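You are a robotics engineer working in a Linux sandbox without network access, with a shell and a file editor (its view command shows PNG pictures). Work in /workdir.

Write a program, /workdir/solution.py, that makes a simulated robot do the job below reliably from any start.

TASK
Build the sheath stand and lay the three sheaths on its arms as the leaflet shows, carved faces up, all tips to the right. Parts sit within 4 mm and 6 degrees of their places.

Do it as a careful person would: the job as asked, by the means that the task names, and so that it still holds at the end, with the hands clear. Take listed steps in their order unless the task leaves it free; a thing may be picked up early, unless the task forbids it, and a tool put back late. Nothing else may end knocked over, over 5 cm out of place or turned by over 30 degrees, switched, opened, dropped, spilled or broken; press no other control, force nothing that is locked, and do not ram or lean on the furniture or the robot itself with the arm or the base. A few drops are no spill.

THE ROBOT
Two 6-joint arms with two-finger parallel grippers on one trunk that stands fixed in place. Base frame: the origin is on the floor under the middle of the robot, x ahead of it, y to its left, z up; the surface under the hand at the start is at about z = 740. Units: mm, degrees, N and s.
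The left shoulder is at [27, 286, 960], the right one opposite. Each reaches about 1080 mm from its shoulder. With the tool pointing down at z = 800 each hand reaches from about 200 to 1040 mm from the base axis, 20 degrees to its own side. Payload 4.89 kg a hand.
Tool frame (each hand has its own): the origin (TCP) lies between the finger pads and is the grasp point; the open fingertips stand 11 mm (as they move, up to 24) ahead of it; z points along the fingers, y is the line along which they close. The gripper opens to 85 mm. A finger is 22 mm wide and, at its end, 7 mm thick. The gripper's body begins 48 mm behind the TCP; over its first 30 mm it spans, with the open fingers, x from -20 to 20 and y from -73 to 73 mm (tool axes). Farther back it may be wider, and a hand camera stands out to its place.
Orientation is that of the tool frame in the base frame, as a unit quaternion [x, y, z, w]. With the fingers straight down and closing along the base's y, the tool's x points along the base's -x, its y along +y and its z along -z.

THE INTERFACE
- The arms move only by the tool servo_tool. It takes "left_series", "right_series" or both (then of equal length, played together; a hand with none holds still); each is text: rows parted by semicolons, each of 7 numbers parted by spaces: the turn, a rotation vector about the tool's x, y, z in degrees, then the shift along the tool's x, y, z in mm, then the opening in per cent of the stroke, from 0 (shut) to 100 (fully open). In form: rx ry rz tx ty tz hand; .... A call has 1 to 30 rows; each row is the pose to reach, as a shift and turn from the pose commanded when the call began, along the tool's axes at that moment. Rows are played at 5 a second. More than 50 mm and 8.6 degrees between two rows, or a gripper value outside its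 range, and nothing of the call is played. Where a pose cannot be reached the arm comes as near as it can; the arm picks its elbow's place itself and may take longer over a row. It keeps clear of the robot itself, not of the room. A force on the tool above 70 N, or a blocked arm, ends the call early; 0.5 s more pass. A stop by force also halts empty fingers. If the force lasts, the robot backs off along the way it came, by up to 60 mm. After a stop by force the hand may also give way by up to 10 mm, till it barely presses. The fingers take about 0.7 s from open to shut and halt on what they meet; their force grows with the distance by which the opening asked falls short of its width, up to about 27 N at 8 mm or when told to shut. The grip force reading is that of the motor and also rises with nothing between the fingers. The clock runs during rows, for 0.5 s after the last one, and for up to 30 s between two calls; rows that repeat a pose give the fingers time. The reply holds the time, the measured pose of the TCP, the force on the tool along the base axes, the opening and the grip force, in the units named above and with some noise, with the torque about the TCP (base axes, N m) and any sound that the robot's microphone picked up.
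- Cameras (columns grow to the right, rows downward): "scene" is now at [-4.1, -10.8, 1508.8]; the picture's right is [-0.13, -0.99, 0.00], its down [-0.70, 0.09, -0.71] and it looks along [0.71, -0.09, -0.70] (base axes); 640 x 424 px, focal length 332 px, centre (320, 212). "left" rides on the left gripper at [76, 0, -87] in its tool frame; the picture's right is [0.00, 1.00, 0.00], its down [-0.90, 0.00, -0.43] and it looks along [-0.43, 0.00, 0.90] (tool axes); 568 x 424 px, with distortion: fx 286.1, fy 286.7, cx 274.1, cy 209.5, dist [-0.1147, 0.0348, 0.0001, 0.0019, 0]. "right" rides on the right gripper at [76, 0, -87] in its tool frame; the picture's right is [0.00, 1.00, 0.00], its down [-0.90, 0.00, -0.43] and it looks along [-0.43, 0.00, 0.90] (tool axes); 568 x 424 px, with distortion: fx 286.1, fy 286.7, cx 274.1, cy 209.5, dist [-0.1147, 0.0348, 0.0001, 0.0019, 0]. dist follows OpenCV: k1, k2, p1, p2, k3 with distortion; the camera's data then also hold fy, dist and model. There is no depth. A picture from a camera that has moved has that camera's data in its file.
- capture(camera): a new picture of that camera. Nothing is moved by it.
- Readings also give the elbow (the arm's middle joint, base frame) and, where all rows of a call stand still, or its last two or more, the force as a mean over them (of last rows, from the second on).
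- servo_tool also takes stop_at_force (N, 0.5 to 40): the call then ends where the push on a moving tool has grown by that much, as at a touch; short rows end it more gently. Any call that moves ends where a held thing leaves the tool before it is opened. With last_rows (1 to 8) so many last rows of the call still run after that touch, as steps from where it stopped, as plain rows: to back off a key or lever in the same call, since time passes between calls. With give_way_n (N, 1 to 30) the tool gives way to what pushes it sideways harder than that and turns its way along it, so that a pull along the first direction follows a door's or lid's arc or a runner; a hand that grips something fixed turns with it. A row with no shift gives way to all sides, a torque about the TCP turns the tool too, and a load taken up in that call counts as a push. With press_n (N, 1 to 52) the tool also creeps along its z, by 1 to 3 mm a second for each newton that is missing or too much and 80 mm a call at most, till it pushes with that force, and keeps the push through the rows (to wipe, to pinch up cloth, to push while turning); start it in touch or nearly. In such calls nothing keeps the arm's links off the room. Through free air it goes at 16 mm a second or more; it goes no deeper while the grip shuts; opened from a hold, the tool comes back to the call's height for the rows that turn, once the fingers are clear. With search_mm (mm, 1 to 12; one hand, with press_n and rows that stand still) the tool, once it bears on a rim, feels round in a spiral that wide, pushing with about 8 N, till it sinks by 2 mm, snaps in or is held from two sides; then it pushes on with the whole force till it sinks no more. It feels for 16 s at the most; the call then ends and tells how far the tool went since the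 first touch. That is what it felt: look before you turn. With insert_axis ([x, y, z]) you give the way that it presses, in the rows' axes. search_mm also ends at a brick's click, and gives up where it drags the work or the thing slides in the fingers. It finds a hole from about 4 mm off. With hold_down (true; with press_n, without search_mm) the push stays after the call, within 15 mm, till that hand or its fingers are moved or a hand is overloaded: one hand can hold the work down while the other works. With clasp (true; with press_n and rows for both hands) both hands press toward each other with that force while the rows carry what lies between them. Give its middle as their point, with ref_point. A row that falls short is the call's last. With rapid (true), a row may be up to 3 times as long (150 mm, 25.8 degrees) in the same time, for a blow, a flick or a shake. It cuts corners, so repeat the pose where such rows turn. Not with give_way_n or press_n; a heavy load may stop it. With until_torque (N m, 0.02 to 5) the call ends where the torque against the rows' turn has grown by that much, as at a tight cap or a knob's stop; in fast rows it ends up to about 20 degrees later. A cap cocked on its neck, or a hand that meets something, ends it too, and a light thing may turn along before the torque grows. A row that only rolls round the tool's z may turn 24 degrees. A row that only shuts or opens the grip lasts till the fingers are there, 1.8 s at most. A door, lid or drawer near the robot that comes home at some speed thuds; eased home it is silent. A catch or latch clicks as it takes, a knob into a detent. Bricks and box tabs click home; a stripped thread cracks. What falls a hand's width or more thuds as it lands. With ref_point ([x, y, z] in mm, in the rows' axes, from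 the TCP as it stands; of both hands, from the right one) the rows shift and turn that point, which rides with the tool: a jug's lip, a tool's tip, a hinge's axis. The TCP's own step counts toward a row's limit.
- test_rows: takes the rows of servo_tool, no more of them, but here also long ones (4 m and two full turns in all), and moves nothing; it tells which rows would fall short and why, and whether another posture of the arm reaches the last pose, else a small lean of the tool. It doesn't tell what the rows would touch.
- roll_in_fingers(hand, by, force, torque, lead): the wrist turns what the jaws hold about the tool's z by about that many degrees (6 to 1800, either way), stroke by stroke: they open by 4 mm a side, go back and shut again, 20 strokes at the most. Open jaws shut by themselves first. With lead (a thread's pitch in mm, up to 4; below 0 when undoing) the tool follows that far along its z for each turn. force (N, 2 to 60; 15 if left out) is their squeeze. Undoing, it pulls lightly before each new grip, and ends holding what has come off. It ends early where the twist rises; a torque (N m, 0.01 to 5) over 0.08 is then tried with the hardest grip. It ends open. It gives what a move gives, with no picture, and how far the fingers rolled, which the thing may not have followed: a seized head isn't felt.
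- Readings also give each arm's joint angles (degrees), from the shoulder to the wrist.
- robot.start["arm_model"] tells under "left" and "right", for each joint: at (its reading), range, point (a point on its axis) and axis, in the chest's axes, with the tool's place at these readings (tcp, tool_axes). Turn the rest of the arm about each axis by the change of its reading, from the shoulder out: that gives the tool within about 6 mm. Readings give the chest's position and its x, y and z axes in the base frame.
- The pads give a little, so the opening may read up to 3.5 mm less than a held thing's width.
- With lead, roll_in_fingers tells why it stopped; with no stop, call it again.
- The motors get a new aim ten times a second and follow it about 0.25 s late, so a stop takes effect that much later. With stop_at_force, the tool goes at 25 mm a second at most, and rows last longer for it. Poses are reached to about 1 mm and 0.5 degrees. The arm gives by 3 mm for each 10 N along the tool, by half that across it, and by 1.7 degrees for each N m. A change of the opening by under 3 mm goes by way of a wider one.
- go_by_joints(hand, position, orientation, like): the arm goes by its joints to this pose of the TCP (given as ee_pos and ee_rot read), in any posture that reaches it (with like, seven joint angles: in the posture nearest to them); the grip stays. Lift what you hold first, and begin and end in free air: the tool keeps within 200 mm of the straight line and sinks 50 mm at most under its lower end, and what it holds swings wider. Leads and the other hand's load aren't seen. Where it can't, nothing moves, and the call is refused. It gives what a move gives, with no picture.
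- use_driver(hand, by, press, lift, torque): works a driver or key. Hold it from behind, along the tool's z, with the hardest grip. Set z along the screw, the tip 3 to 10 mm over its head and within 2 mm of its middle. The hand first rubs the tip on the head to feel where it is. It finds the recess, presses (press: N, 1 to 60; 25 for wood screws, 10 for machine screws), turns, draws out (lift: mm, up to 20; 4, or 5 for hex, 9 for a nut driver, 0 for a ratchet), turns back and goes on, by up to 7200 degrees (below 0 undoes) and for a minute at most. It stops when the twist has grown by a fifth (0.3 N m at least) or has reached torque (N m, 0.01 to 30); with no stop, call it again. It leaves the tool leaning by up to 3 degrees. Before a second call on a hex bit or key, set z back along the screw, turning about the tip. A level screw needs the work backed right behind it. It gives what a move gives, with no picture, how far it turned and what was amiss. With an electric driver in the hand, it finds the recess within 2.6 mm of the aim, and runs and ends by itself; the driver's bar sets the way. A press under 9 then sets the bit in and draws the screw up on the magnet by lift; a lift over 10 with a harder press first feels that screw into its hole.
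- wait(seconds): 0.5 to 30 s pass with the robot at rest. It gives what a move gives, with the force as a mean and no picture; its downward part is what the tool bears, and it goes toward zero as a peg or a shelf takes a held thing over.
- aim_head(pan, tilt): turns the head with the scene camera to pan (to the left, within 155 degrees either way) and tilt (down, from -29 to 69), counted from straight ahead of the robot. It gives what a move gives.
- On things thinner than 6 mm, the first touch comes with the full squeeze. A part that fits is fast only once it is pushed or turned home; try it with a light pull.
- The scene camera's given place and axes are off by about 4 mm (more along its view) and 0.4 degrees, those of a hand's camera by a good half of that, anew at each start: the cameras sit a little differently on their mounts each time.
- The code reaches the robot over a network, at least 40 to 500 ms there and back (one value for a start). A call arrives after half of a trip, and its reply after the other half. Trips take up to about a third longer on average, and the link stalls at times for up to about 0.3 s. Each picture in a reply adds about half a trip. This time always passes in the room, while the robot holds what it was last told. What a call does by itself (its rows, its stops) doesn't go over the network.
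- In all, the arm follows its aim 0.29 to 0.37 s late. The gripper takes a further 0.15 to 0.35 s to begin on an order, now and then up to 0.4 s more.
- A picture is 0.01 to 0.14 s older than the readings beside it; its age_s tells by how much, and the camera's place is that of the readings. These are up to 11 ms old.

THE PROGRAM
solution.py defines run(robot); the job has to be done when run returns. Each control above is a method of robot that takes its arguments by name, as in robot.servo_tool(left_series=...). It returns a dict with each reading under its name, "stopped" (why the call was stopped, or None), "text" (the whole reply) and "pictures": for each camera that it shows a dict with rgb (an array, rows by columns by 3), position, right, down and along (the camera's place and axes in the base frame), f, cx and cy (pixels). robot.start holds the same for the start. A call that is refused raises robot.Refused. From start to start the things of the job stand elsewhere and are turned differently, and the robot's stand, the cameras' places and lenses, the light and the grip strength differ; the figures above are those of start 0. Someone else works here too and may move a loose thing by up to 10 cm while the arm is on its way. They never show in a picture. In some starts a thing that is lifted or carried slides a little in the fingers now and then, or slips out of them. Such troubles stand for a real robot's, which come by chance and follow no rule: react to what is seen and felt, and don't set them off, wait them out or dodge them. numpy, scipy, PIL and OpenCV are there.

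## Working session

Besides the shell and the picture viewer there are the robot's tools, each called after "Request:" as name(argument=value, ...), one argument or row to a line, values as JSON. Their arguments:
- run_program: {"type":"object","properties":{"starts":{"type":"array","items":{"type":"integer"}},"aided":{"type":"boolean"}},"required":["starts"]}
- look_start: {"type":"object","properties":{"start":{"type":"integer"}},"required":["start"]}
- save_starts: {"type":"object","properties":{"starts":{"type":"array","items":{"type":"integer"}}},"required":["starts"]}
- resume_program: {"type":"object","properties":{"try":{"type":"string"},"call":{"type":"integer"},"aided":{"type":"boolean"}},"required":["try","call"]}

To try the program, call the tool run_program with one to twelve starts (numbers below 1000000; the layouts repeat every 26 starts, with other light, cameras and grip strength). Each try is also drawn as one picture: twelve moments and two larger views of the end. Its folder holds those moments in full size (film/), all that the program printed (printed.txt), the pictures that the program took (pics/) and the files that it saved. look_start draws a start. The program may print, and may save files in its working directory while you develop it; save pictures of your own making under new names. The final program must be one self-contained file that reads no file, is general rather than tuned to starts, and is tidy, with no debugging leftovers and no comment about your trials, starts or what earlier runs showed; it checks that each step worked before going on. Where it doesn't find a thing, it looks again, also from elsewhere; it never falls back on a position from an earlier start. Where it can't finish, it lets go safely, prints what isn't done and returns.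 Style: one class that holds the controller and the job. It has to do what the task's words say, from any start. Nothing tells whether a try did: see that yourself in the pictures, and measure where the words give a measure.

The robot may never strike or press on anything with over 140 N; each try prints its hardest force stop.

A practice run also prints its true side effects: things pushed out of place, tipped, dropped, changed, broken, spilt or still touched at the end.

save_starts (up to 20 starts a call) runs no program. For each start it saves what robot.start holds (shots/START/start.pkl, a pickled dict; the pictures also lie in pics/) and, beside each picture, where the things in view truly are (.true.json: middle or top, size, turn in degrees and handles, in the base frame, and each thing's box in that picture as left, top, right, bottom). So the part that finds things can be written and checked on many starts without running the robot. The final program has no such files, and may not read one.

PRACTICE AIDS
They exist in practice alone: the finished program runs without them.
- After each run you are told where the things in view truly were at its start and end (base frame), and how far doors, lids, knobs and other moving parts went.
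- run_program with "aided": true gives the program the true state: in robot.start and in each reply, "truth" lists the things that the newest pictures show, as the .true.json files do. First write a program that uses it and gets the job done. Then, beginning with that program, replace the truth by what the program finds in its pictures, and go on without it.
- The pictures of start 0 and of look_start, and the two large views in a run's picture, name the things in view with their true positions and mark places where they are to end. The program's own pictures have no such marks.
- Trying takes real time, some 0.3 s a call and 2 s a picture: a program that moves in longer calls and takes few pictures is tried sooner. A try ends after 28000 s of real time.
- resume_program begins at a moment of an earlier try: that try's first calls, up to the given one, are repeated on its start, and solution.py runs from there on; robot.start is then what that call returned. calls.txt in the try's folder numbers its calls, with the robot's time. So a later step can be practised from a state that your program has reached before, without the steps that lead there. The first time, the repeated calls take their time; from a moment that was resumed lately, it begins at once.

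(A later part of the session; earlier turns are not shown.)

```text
        truth-mine [ 1.15 -0.1  -0.28] tilt 0 true off seat [0.07 0.4  0.  ] dyaw 0.0
      rail True [ 0.21  0.25  0.    0.21  0.29 -0.28] [-1.05  0.1  -0.12]
        truth-mine [0.66 0.15 0.3 ] tilt 0 true off seat [-0.76 -0.33  0.3 ] dyaw 180.0
      arm True [0.15 0.64 0.53] [2.41 0.74 0.54]
        truth-mine [ 0.06  0.21 -1.22] tilt 2 true off seat [ 0.16 -0.03 -1.6 ] dyaw 1.0
      arm True [ 0.1   1.48 -0.31] [ 2.3   0.53 -0.38]
        truth-mine [ 0.23  0.64 -0.7 ] tilt 2 true off seat [-0.39  1.04 -1.6 ] dyaw 0.0
      arm True [-0.06  0.55 -0.96] [1.04 0.59 0.45]
        truth-mine [ 0.17  0.89 -0.24] tilt 2 true off seat [-0.83  0.15 -1.6 ] dyaw 1.0
      arm True [0.28 1.43 0.14] [ 2.98  0.14 -0.31]
        truth-mine [ 0.31  0.77 -0.89] tilt 2 true off seat [-0.39  1.04 -1.6 ] dyaw 0.0
      arm True [ 0.34  0.18 -1.82] [-0.44  0.01  0.46]
        truth-mine [0.44 0.23 0.07] tilt 2 true off seat [ 0.16 -0.03 -1.6 ] dyaw 0.0
      arm True [-0.06  0.82 -1.31] [ 0.6 -1.6  0.3]
        truth-mine [ 0.91 -0.39 -0.32] tilt 2 true off seat [ 0.6   0.86 -1.6 ] dyaw 1.0
      finial True [-0.04 -0.5   0.09] [0.43 0.82 0.45]
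        truth-mine [0.57 0.24 0.22] tilt 0 true off seat [-0.48 -0.66  0.3 ] dyaw 145.0
      finial True [ 0.03  0.07 -0.23] [-0.31  0.3   0.37]
        truth-mine [0.17 0.   0.25] tilt 0 true off seat [-0.22 -0.75  0.3 ] dyaw -88.0
      dark sheath True [-0.03  0.92 -0.11 -0.03  1.37  0.07] [ 0.27 -0.02  0.21]
        truth-mine [0.11 0.69 0.71] tilt 2 true off seat [-0.4   0.69  0.8 ] dyaw 1.0
      red sheath True [0.7  0.2  0.09 0.68 1.67 0.21] [0.09 0.02 0.98]
        truth-mine [0.23 0.35 0.54] tilt 2 true off seat [0.58 0.51 0.8 ] dyaw 2.0
      pale sheath True [0.37 0.18 0.24 0.36 0.1  0.38] [ 1.89  0.   -0.22]
        truth-mine [1.11 0.1  0.38] tilt 2 true off seat [0.58 0.51 0.8 ] dyaw 0.0
The stand is built.

start 46: the program ran to its end; ended at 1182 s after 421 calls; force stops 0; side effects: st arm2 is still touched; picture: runs/017_start46/film.png
truly, at the start (base frame, mm): stand base middle [951.0, 98.0, 754.0], turned -76.0 degrees; stand upright middle [764.0, 326.0, 750.0], turned 96.0 degrees; brass finial middle [975.0, 443.0, 755.0], turned -55.0 degrees; stand arm middle [718.0, 240.0, 751.0], turned -120.0 degrees; stand arm middle [694.0, 168.0, 751.0], turned -111.0 degrees; stand arm middle [818.0, 136.0, 751.0], turned -18.0 degrees; stand upright middle [802.0, 446.0, 750.0], turned 88.0 degrees; brass finial middle [992.0, 280.0, 755.0], turned 172.0 degrees; stand arm middle [649.0, 44.0, 751.0], turned 17.0 degrees; stand arm middle [797.0, 47.0, 751.0], turned -61.0 degrees; stand arm middle [732.0, -29.0, 751.0], turned -87.0 degrees; stand rail middle [771.0, 522.0, 753.0], turned 3.0 degrees; dark finished sheath middle [887.0, -271.0, 750.0], turned 178.0 degrees; red finished sheath middle [853.0, -108.0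, 750.0], turned -176.0 degrees; pale finished sheath middle [905.0, -200.0, 750.0], turned -179.0 degrees
truly, at the end (base frame, mm): stand base middle [921.0, 100.0, 754.0], turned -80.0 degrees; stand upright middle [936.0, 179.0, 861.0], turned -80.0 degrees; stand arm middle [888.0, 171.0, 819.0], turned -80.0 degrees; stand arm middle [730.0, 259.0, 901.0], turned -27.0 degrees; stand upright middle [962.0, 31.0, 861.0], turned -80.0 degrees; stand arm middle [914.0, 22.0, 818.0], turned -79.0 degrees; stand arm middle [915.0, 22.0, 874.0], turned -79.0 degrees; stand rail middle [963.0, 108.0, 950.0], turned -80.0 degrees; dark finished sheath middle [887.0, -271.0, 750.0], turned 178.0 degrees; red finished sheath middle [853.0, -108.0, 750.0], turned -176.0 degrees; pale finished sheath middle [905.0, -200.0, 750.0], turned -179.0 degrees
.23/1.0 0.31/0.9 0.20/0.8 0.36/1.0
Trouble: the fingers did not close on the arm
SET DOWN arm [1044s c372 v101 cpu345]
MOUNT arm [ 75.  -21.3 175.6] [1044s c372 v101 cpu346]
     hold True 0.42 moved [ 0.37  0.23 -0.03] [ 0.02  0.   -0.52]
  close right arm [1051s c376 v103 cpu368] grip [  0.   -30.87   0.67] [ 0.    0.87 -0.5 ] [-1.  0.  0.] 0.29/1.0 0.17/1.0 0.22/1.0 0.30/1.0 0.24/1.0 0.38/1.0
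!!! [1087s c384 v103 cpu368] the fingers did not close on the arm ['advance', 'mount', 'mount', 'fetch', 'hand_over', 'close_on', 'close_on'] 0.29/1.0 0.17/1.0 0.22/1.0 0.30/1.0 0.24/1.0 0.38/1.0
Trouble: the fingers did not close on the arm
SET DOWN arm [1093s c386 v103 cpu368]
MOUNT arm [ 75.  -21.3 175.6] [1093s c386 v103 cpu368]
     hold True 0.51 moved [ 0.5   0.5  -0.03] [0.   0.01 0.45]
  close right arm [1100s c390 v105 cpu370] grip [  0.   -30.87   0.67] [ 0.    0.87 -0.5 ] [-1.  0.  0.] 0.37/0.9 0.49/0.9 0.39/1.0 0.37/0.9 0.39/1.0 0.37/1.0
!!! [1113s c396 v105 cpu370] the fingers did not close on the arm ['advance', 'mount', 'mount', 'fetch', 'hand_over', 'close_on', 'close_on'] 0.37/0.9 0.49/0.9 0.39/1.0 0.37/0.9 0.39/1.0 0.37/1.0
Trouble: the fingers did not close on the arm
SET DOWN arm [1119s c398 v105 cpu370]
MOUNT arm [ 75.  -21.3 175.6] [1119s c398 v105 cpu370]
     hold True 0.49 moved [-2.09 -1.3   0.03] [-0.02  0.03  5.1 ]
  close right arm [1126s c402 v107 cpu383] grip [  0.   -30.87   0.67] [ 0.    0.87 -0.5 ] [-1.  0.  0.] 0.28/1.0 0.17/1.0 0.21/1.0 0.26/1.0 0.22/1.0 0.36/1.0
!!! [1151s c408 v107 cpu383] the fingers did not close on the arm ['advance', 'mount', 'mount', 'fetch', 'hand_over', 'close_on', 'close_on'] 0.28/1.0 0.17/1.0 0.21/1.0 0.26/1.0 0.22/1.0 0.36/1.0
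Trouble: the fingers did not close on the arm
SET DOWN arm [1157s c410 v107 cpu384]
MOUNT arm [ 75.  -21.3 175.6] [1157s c410 v107 cpu384]
     hold True 0.51 moved [ 2.6  -2.45  0.02] [-0.03  0.01  1.41]
  close right arm [1164s c414 v109 cpu386] grip [  0.   -30.87   0.67] [ 0.    0.87 -0.5 ] [-1.  0.  0.] 0.37/0.9 0.45/1.0 0.46/1.0 0.38/0.9 0.39/1.0 0.40/0.9
!!! [1176s c419 v109 cpu386] the fingers did not close on the arm ['advance', 'mount', 'mount', 'fetch', 'hand_over', 'close_on', 'close_on'] 0.37/0.9 0.45/1.0 0.46/1.0 0.38/0.9 0.39/1.0 0.40/0.9
Trouble: the fingers did not close on the arm
SET DOWN arm [1182s c421 v109 cpu386]
SET DOWN arm [1182s c421 v109 cpu386]
SET DOWN arm [1182s c421 v109 cpu386]
Not done: arm, finial, finial, dark sheath, red sheath, pale sheath

start 47: the program ran to its end; ended at 1058 s after 423 calls; force stops 0; side effects: none; picture: runs/017_start47/film.png
truly, at the start (base frame, mm): stand base middle [909.0, 68.0, 754.0], turned 58.0 degrees; stand upright middle [727.0, 294.0, 750.0], turned 88.0 degrees; brass finial middle [893.0, 369.0, 755.0], turned 4.0 degrees; stand arm middle [653.0, 208.0, 751.0], turned -78.0 degrees; stand arm middle [702.0, 160.0, 751.0], turned -98.0 degrees; stand arm middle [723.0, 118.0, 751.0], turned -97.0 degrees; stand upright middle [727.0, 393.0, 750.0], turned 81.0 degrees; brass finial middle [869.0, 431.0, 755.0], turned -84.0 degrees; stand arm middle [670.0, 62.0, 751.0], turned -95.0 degrees; stand arm middle [656.0, 6.0, 751.0], turned -111.0 degrees; stand arm middle [690.0, -50.0, 751.0], turned 80.0 degrees; stand rail middle [722.0, 534.0, 753.0], turned 138.0 degrees; dark finished sheath middle [856.0, -389.0, 750.0], turned 131.0 degrees; red finished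 sheath middle [779.0, -120.0, 750.0], turned -178.0 degrees; pale finished sheath middle [731.0, -208.0, 750.0], turned 172.0 degrees
truly, at the end (base frame, mm): stand base middle [860.0, -19.0, 754.0], turned -89.0 degrees; stand upright middle [888.0, 56.0, 861.0], turned -89.0 degrees; brass finial middle [877.0, -94.0, 978.0], turned 4.0 degrees; stand arm middle [839.0, 55.0, 818.0], turned -89.0 degrees; stand arm middle [840.0, -94.0, 873.0], turned -90.0 degrees; stand arm middle [839.0, 56.0, 928.0], turned -89.0 degrees; stand upright middle [889.0, -94.0, 861.0], turned -89.0 degrees; brass finial middle [875.0, 56.0, 978.0], turned -104.0 degrees; stand arm middle [840.0, -94.0, 818.0], turned -89.0 degrees; stand arm middle [839.0, 56.0, 873.0], turned -89.0 degrees; stand arm middle [841.0, -94.0, 928.0], turned -89.0 degrees; stand rail middle [902.0, -18.0, 950.0], turned 91.0 degrees; dark finished sheath middle [834.0, -19.0, 829.0], turned -90.0 degrees; red finished sheath middle [834.0, -19.0, 884.0], turned -89.0 degrees; pale finished sheath middle [833.0, -19.0, 939.0], turned -90.0 degrees
 true off seat [-0.47 -1.    0.8 ] dyaw -1.0
   inspect [1026s c415 v126 cpu213] 0.34/0.4 0.16/0.6 0.32/0.5 0.38/0.4 0.71/0.4 0.41/0.4
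      arm True [-0.48  0.67 -0.85] [ 1.96  0.31 -0.85]
        truth-mine [-0.24  0.3  -0.03] tilt 2 true off seat [-0.36 -0.01 -1.6 ] dyaw -1.0
   inspect [1046s c421 v128 cpu219] 0.48/0.9 0.41/0.9 0.48/0.9 0.46/0.9 0.22/0.9 0.26/1.0
      upright True [-0.78  1.27 -0.01] [-0.01 -0.01  0.37]
        truth-mine [ 0.15 -0.34 -0.09] tilt 0 true off seat [0.5 1.3 0. ] dyaw 0.0
      upright True [-0.45  1.05  0.02] [-0.04  0.03  0.17]
        truth-mine [-0.37  0.03 -0.1 ] tilt 0 true off seat [ 0.49 -0.31  0.  ] dyaw 0.0
      rail True [ 0.3  -0.28 -0.45  0.3  -0.27 -0.71] [-0.66  0.2  -0.04]
        truth-mine [-0.8   0.34  0.75] tilt 0 true off seat [-0.27 -0.09  0.3 ] dyaw 180.0
      arm True [ 0.68  0.89 -0.92] [ 2.13 -0.09 -0.37]
        truth-mine [-0.47 -0.07  0.14] tilt 2 true off seat [ 0.64  1.59 -1.6 ] dyaw 0.0
      arm True [ 0.3   0.46 -1.54] [ 1.64  0.01 -0.42]
        truth-mine [-0.54  0.78  0.55] tilt 2 true off seat [-0.36 -0.01 -1.6 ] dyaw 0.0
      arm True [-0.92  0.74 -2.56] [1.1  0.36 0.66]
        truth-mine [-0.21 -0.27  1.4 ] tilt 2 true off seat [-0.36  1.61 -1.6 ] dyaw 0.0
      arm True [-0.42  0.63 -1.26] [ 1.96 -0.18 -1.04]
        truth-mine [-0.6  -0.14  0.38] tilt 2 true off seat [-0.36 -0.01 -1.6 ] dyaw -1.0
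      arm True [ 0.38  1.04 -1.14] [ 1.75  0.77 -0.67]
        truth-mine [-0.37  0.54  0.22] tilt 2 true off seat [-0.36  1.61 -1.6 ] dyaw 0.0
      arm True [-0.19  0.85 -1.69] [ 0.74  0.46 -0.39]
        truth-mine [0.23 0.39 0.36] tilt 2 true off seat [-0.34  0.99 -1.6 ] dyaw 0.0
      finial True [-0.21  0.08 -0.3 ] [0.36 0.48 0.42]
        truth-mine [-0.61 -0.28  0.53] tilt 0 true off seat [0.27 0.31 0.3 ] dyaw -15.0
      finial True [-0.13 -0.28 -0.06] [0.54 0.17 0.15]
        truth-mine [0.17 0.17 0.28] tilt 0 true off seat [ 0.29 -0.31  0.3 ] dyaw 93.0
      dark sheath True [-0.7  -0.24 -0.25 -0.7  -0.35 -0.07] [-0.55 -0.15 -0.16]
        truth-mine [-0.38  0.01  0.97] tilt 2 true off seat [-0.45  0.    0.8 ] dyaw -1.0
      red sheath True [-0.47 -0.45 -0.09 -0.47 -0.52 -0.  ] [ 1.04 -0.07 -0.12]
        truth-mine [-0.09  0.26  0.86] tilt 2 true off seat [-0.45  0.    0.8 ] dyaw 0.0
      pale sheath True [-0.97 -0.19  0.31 -0.97 -0.71  0.34] [ 0.73 -0.03 -0.45]
        truth-mine [-1.01 -0.23  0.49] tilt 2 true off seat [-0.47 -1.    0.8 ] dyaw -1.0
The stand is built.

start 31: the program ran to its end; ended at 1649 s after 914 calls; force stops 0; side effects: st post1 is still touched; picture: runs/017_start31/film.png
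truly, at the start (base frame, mm): stand base middle [865.0, 119.0, 754.0], turned -104.0 degrees; stand upright middle [806.0, 311.0, 750.0], turned 94.0 degrees; brass finial middle [1004.0, 466.0, 755.0], turned 78.0 degrees; stand arm middle [657.0, 220.0, 751.0], turned -87.0 degrees; stand arm middle [707.0, 155.0, 751.0], turned -89.0 degrees; stand arm middle [668.0, 128.0, 751.0], turned -91.0 degrees; stand upright middle [734.0, 391.0, 750.0], turned 81.0 degrees; brass finial middle [999.0, 359.0, 755.0], turned -11.0 degrees; stand arm middle [689.0, 74.0, 751.0], turned -86.0 degrees; stand arm middle [649.0, 38.0, 751.0], turned -89.0 degrees; stand arm middle [704.0, -27.0, 751.0], turned -124.0 degrees; stand rail middle [733.0, 504.0, 753.0], turned 31.0 degrees; dark finished sheath middle [786.0, -345.0, 750.0], turned -155.0 degrees; red finished sheath middle [740.0, -111.0, 750.0], turned 177.0 degrees; pale finished sheath middle [733.0, -206.0, 750.0], turned -171.0 degrees
truly, at the end (base frame, mm): stand base middle [865.0, 119.0, 754.0], turned -104.0 degrees; stand upright middle [806.0, 311.0, 750.0], turned 94.0 degrees; brass finial middle [1004.0, 466.0, 755.0], turned 78.0 degrees; stand arm middle [657.0, 220.0, 751.0], turned -87.0 degrees; stand arm middle [707.0, 155.0, 751.0], turned -89.0 degrees; stand arm middle [668.0, 128.0, 751.0], turned -91.0 degrees; stand upright middle [784.0, 407.0, 795.0], turned -128.0 degrees; brass finial middle [999.0, 359.0, 755.0], turned -11.0 degrees; stand arm middle [689.0, 74.0, 751.0], turned -86.0 degrees; stand arm middle [649.0, 38.0, 751.0], turned -89.0 degrees; stand arm middle [704.0, -27.0, 751.0], turned -124.0 degrees; stand rail middle [733.0, 504.0, 753.0], turned 31.0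 degrees; dark finished sheath middle [786.0, -345.0, 750.0], turned -155.0 degrees; red finished sheath middle [740.0, -111.0, 750.0], turned 177.0 degrees; pale finished sheath middle [733.0, -206.0, 750.0], turned -171.0 degrees
907 v206 cpu293]
MOUNT upright [-75.  28. 107.] [1633s c907 v206 cpu293]
SET DOWN upright [1633s c907 v206 cpu294]
!!! [1633s c907 v206 cpu294] no way to move the upright ['advance', 'mount', 'mount', 'put_aside', 'set_down', 'set_down'] 0.87/0.9 0.88/0.5 0.89/0.8
Trouble: no way to move the upright
SET DOWN upright [1635s c908 v206 cpu295]
MOUNT upright [-75.  28. 107.] [1635s c908 v206 cpu295]
SET DOWN upright [1635s c908 v206 cpu295]
!!! [1635s c908 v206 cpu296] no way to move the upright ['advance', 'mount', 'mount', 'put_aside', 'set_down', 'set_down'] 0.87/0.9 0.88/0.5 0.89/0.8
Trouble: no way to move the upright
SET DOWN upright [1638s c909 v206 cpu296]
MOUNT upright [-75.  28. 107.] [1638s c909 v206 cpu296]
SET DOWN upright [1638s c909 v206 cpu297]
!!! [1638s c909 v206 cpu297] no way to move the upright ['advance', 'mount', 'mount', 'put_aside', 'set_down', 'set_down'] 0.87/0.9 0.88/0.5 0.89/0.8
Trouble: no way to move the upright
SET DOWN upright [1640s c910 v206 cpu297]
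MOUNT upright [-75.  28. 107.] [1640s c910 v206 cpu297]
SET DOWN upright [1640s c910 v206 cpu298]
!!! [1640s c910 v206 cpu298] no way to move the upright ['advance', 'mount', 'mount', 'put_aside', 'set_down', 'set_down'] 0.87/0.9 0.88/0.5 0.89/0.8
Trouble: no way to move the upright
SET DOWN upright [1642s c911 v206 cpu298]
MOUNT upright [-75.  28. 107.] [1642s c911 v206 cpu298]
SET DOWN upright [1642s c911 v206 cpu299]
!!! [1642s c911 v206 cpu299] no way to move the upright ['advance', 'mount', 'mount', 'put_aside', 'set_down', 'set_down'] 0.87/0.9 0.88/0.5 0.89/0.8
Trouble: no way to move the upright
SET DOWN upright [1644s c912 v206 cpu299]
MOUNT upright [-75.  28. 107.] [1644s c912 v206 cpu299]
SET DOWN upright [1644s c912 v206 cpu300]
!!! [1644s c912 v206 cpu300] no way to move the upright ['advance', 'mount', 'mount', 'put_aside', 'set_down', 'set_down'] 0.87/0.9 0.88/0.5 0.89/0.8
Trouble: no way to move the upright
SET DOWN upright [1646s c913 v206 cpu301]
MOUNT upright [-75.  28. 107.] [1646s c913 v206 cpu301]
SET DOWN upright [1646s c913 v206 cpu302]
!!! [1646s c913 v206 cpu302] no way to move the upright ['advance', 'mount', 'mount', 'put_aside', 'set_down', 'set_down'] 0.87/0.9 0.88/0.5 0.89/0.8
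Trouble: no way to move the upright
SET DOWN upright [1649s c914 v206 cpu302]
SET DOWN upright [1649s c914 v206 cpu303]
SET DOWN upright [1649s c914 v206 cpu304]
Not done: upright, upright, rail, arm, arm, arm, arm, arm, arm, finial, finial, dark sheath, red sheath, pale sheath

start 51: the program ran to its end; ended at 866 s after 434 calls; force stops 0; side effects: none; picture: runs/017_start51/film.png
truly, at the start (base frame, mm): stand base middle [891.0, 63.0, 754.0], turned -90.0 degrees; stand upright middle [837.0, 253.0, 750.0], turned 95.0 degrees; brass finial middle [1009.0, 50.0, 755.0], turned 105.0 degrees; stand arm middle [713.0, 172.0, 751.0], turned 110.0 degrees; stand arm middle [704.0, 121.0, 751.0], turned -94.0 degrees; stand arm middle [697.0, 68.0, 751.0], turned -93.0 degrees; stand upright middle [816.0, 358.0, 750.0], turned 85.0 degrees; brass finial middle [1001.0, 182.0, 755.0], turned 54.0 degrees; stand arm middle [741.0, 21.0, 751.0], turned -110.0 degrees; stand arm middle [701.0, -40.0, 751.0], turned -102.0 degrees; stand arm middle [690.0, -82.0, 751.0], turned 88.0 degrees; stand rail middle [1056.0, 412.0, 753.0], turned -20.0 degrees; dark finished sheath middle [871.0, -435.0, 750.0], turned -77.0 degrees; red finished sheath middle [883.0, -108.0, 750.0], turned -177.0 degrees; pale finished sheath middle [797.0, -212.0, 750.0], turned 174.0 degrees
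truly, at the end (base frame, mm): stand base middle [892.0, 63.0, 754.0], turned -90.0 degrees; stand upright middle [920.0, 138.0, 861.0], turned -90.0 degrees; brass finial middle [907.0, 138.0, 978.0], turned 107.0 degrees; stand arm middle [871.0, 137.0, 928.0], turned -89.0 degrees; stand arm middle [872.0, -13.0, 873.0], turned -89.0 degrees; stand arm middle [872.0, -13.0, 818.0], turned -89.0 degrees; stand upright middle [921.0, -12.0, 861.0], turned -89.0 degrees; brass finial middle [908.0, -12.0, 978.0], turned 96.0 degrees; stand arm middle [871.0, 138.0, 873.0], turned -90.0 degrees; stand arm middle [871.0, 138.0, 818.0], turned -90.0 degrees; stand arm middle [871.0, -13.0, 928.0], turned -89.0 degrees; stand rail middle [934.0, 63.0, 950.0], turned -90.0 degrees; dark finished sheath middle [867.0, 62.0, 829.0], turned -90.0 degrees; red finished sheath middle [866.0, 62.0, 884.0], turned -90.0 degrees; pale finished sheath middle [866.0, 62.0, 939.0], turned -90.0 degrees
 0.6]
     hold True 0.66 moved [-0.17  0.14 -0.03] [-0.03 -0.08 -0.09]
   align [832s c422 v121 cpu189] 0.66/0.8 part [0.31 6.08 5.67] [-18.39   0.08   0.7 ]
        truth-mine [-0.13  0.47  0.21] tilt 18
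   inspect [837s c426 v123 cpu190] 0.69/0.8
      pale sheath True [ 0.4  -0.17 -0.08  0.4  -0.64 -0.03] [ 1.48 -0.03 -0.34]
        truth-mine [0.33 0.49 0.93] tilt 2 true off seat [1.  0.  0.8] dyaw 0.0
   inspect [855s c432 v125 cpu197] 0.63/0.9
      upright True [-0.23  0.25  0.  ] [-0.03 -0.03  0.08]
        truth-mine [0.41 0.37 0.02] tilt 0 true off seat [0. 0. 0.] dyaw 0.0
      upright True [-0.25 -0.24 -0.01] [-0.12  0.12  0.49]
        truth-mine [0.79 0.49 0.01] tilt 0 true off seat [0. 1. 0.] dyaw 1.0
      rail True [ 0.51  0.52 -0.27  0.51  0.88 -0.13] [-0.83 -0.12  0.17]
        truth-mine [ 0.62 -0.19  0.53] tilt 0 true off seat [ 0.  -0.1  0.3] dyaw 0.0
      arm True [0.03 1.01 0.01] [2.53 0.45 0.08]
        truth-mine [-0.18  0.85 -0.63] tilt 2 true off seat [ 0.   0.3 -1.6] dyaw 0.0
      arm True [-0.14  1.58 -1.07] [1.98 0.1  1.  ]
        truth-mine [-0.34  0.19  0.18] tilt 2 true off seat [ 1.   1.3 -1.6] dyaw 1.0
      arm True [-0.76  0.37 -2.02] [0.96 0.75 0.19]
        truth-mine [0.39 0.09 0.81] tilt 2 true off seat [ 0.   0.3 -1.6] dyaw 0.0
      arm True [ 0.11  1.03 -1.08] [ 1.91 -0.13  0.29]
        truth-mine [0.11 0.28 0.16] tilt 2 true off seat [ 1.   1.3 -1.6] dyaw 1.0
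      arm True [-0.57  1.06 -1.5 ] [ 1.95 -2.04  0.83]
        truth-mine [-0.27 -0.65  0.65] tilt 2 true off seat [ 1.   0.3 -1.6] dyaw 1.0
      arm True [-0.32  0.38 -0.91] [2.69 0.42 0.77]
        truth-mine [-0.3   0.16  0.29] tilt 2 true off seat [ 1.   0.3 -1.6] dyaw 1.0
      finial True [ 0.41  0.13 -0.13] [-0.37 -0.94  0.23]
        truth-mine [-0.42  0.11  0.46] tilt 0 true off seat [ 0.  -1.   0.3] dyaw 197.0
      finial True [-0.47  0.33 -0.36] [0.44 0.59 0.39]
        truth-mine [-0.43  0.39  0.65] tilt 0 true off seat [0.  0.  0.3] dyaw 186.0
      dark sheath True [ 0.33  0.26  0.01  0.33 -0.14  0.18] [ 0.39 -0.12 -0.47]
        truth-mine [1.07 0.38 0.67] tilt 2 true off seat [1.  1.  0.8] dyaw 0.0
      red sheath True [ 0.31 -0.15 -0.03  0.3  -0.81  0.07] [ 0.38 -0.07 -0.64]
        truth-mine [0.55 0.39 0.74] tilt 2 true off seat [1.  0.  0.8] dyaw 0.0
      pale sheath True [ 0.14 -0.29  0.02  0.13 -0.53  0.07] [ 1.17 -0.03 -0.28]
        truth-mine [0.43 0.25 0.72] tilt 2 true off seat [1.  0.  0.8] dyaw 0.0
The stand is built.
```

```bash
cd /workdir && ls && wc -l src/*
```

```text
build.sh
dev
pics
runs
shots
solution.py
src
start0
t.py
t2.py
tab.py
v
   14 src/00_head.py
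  135 src/10_geom.py
  150 src/20_shapes.py
   88 src/25_robot.py
  350 src/30_vision.py
  176 src/35_grips.py
  817 src/40_class.py
 1730 total
```

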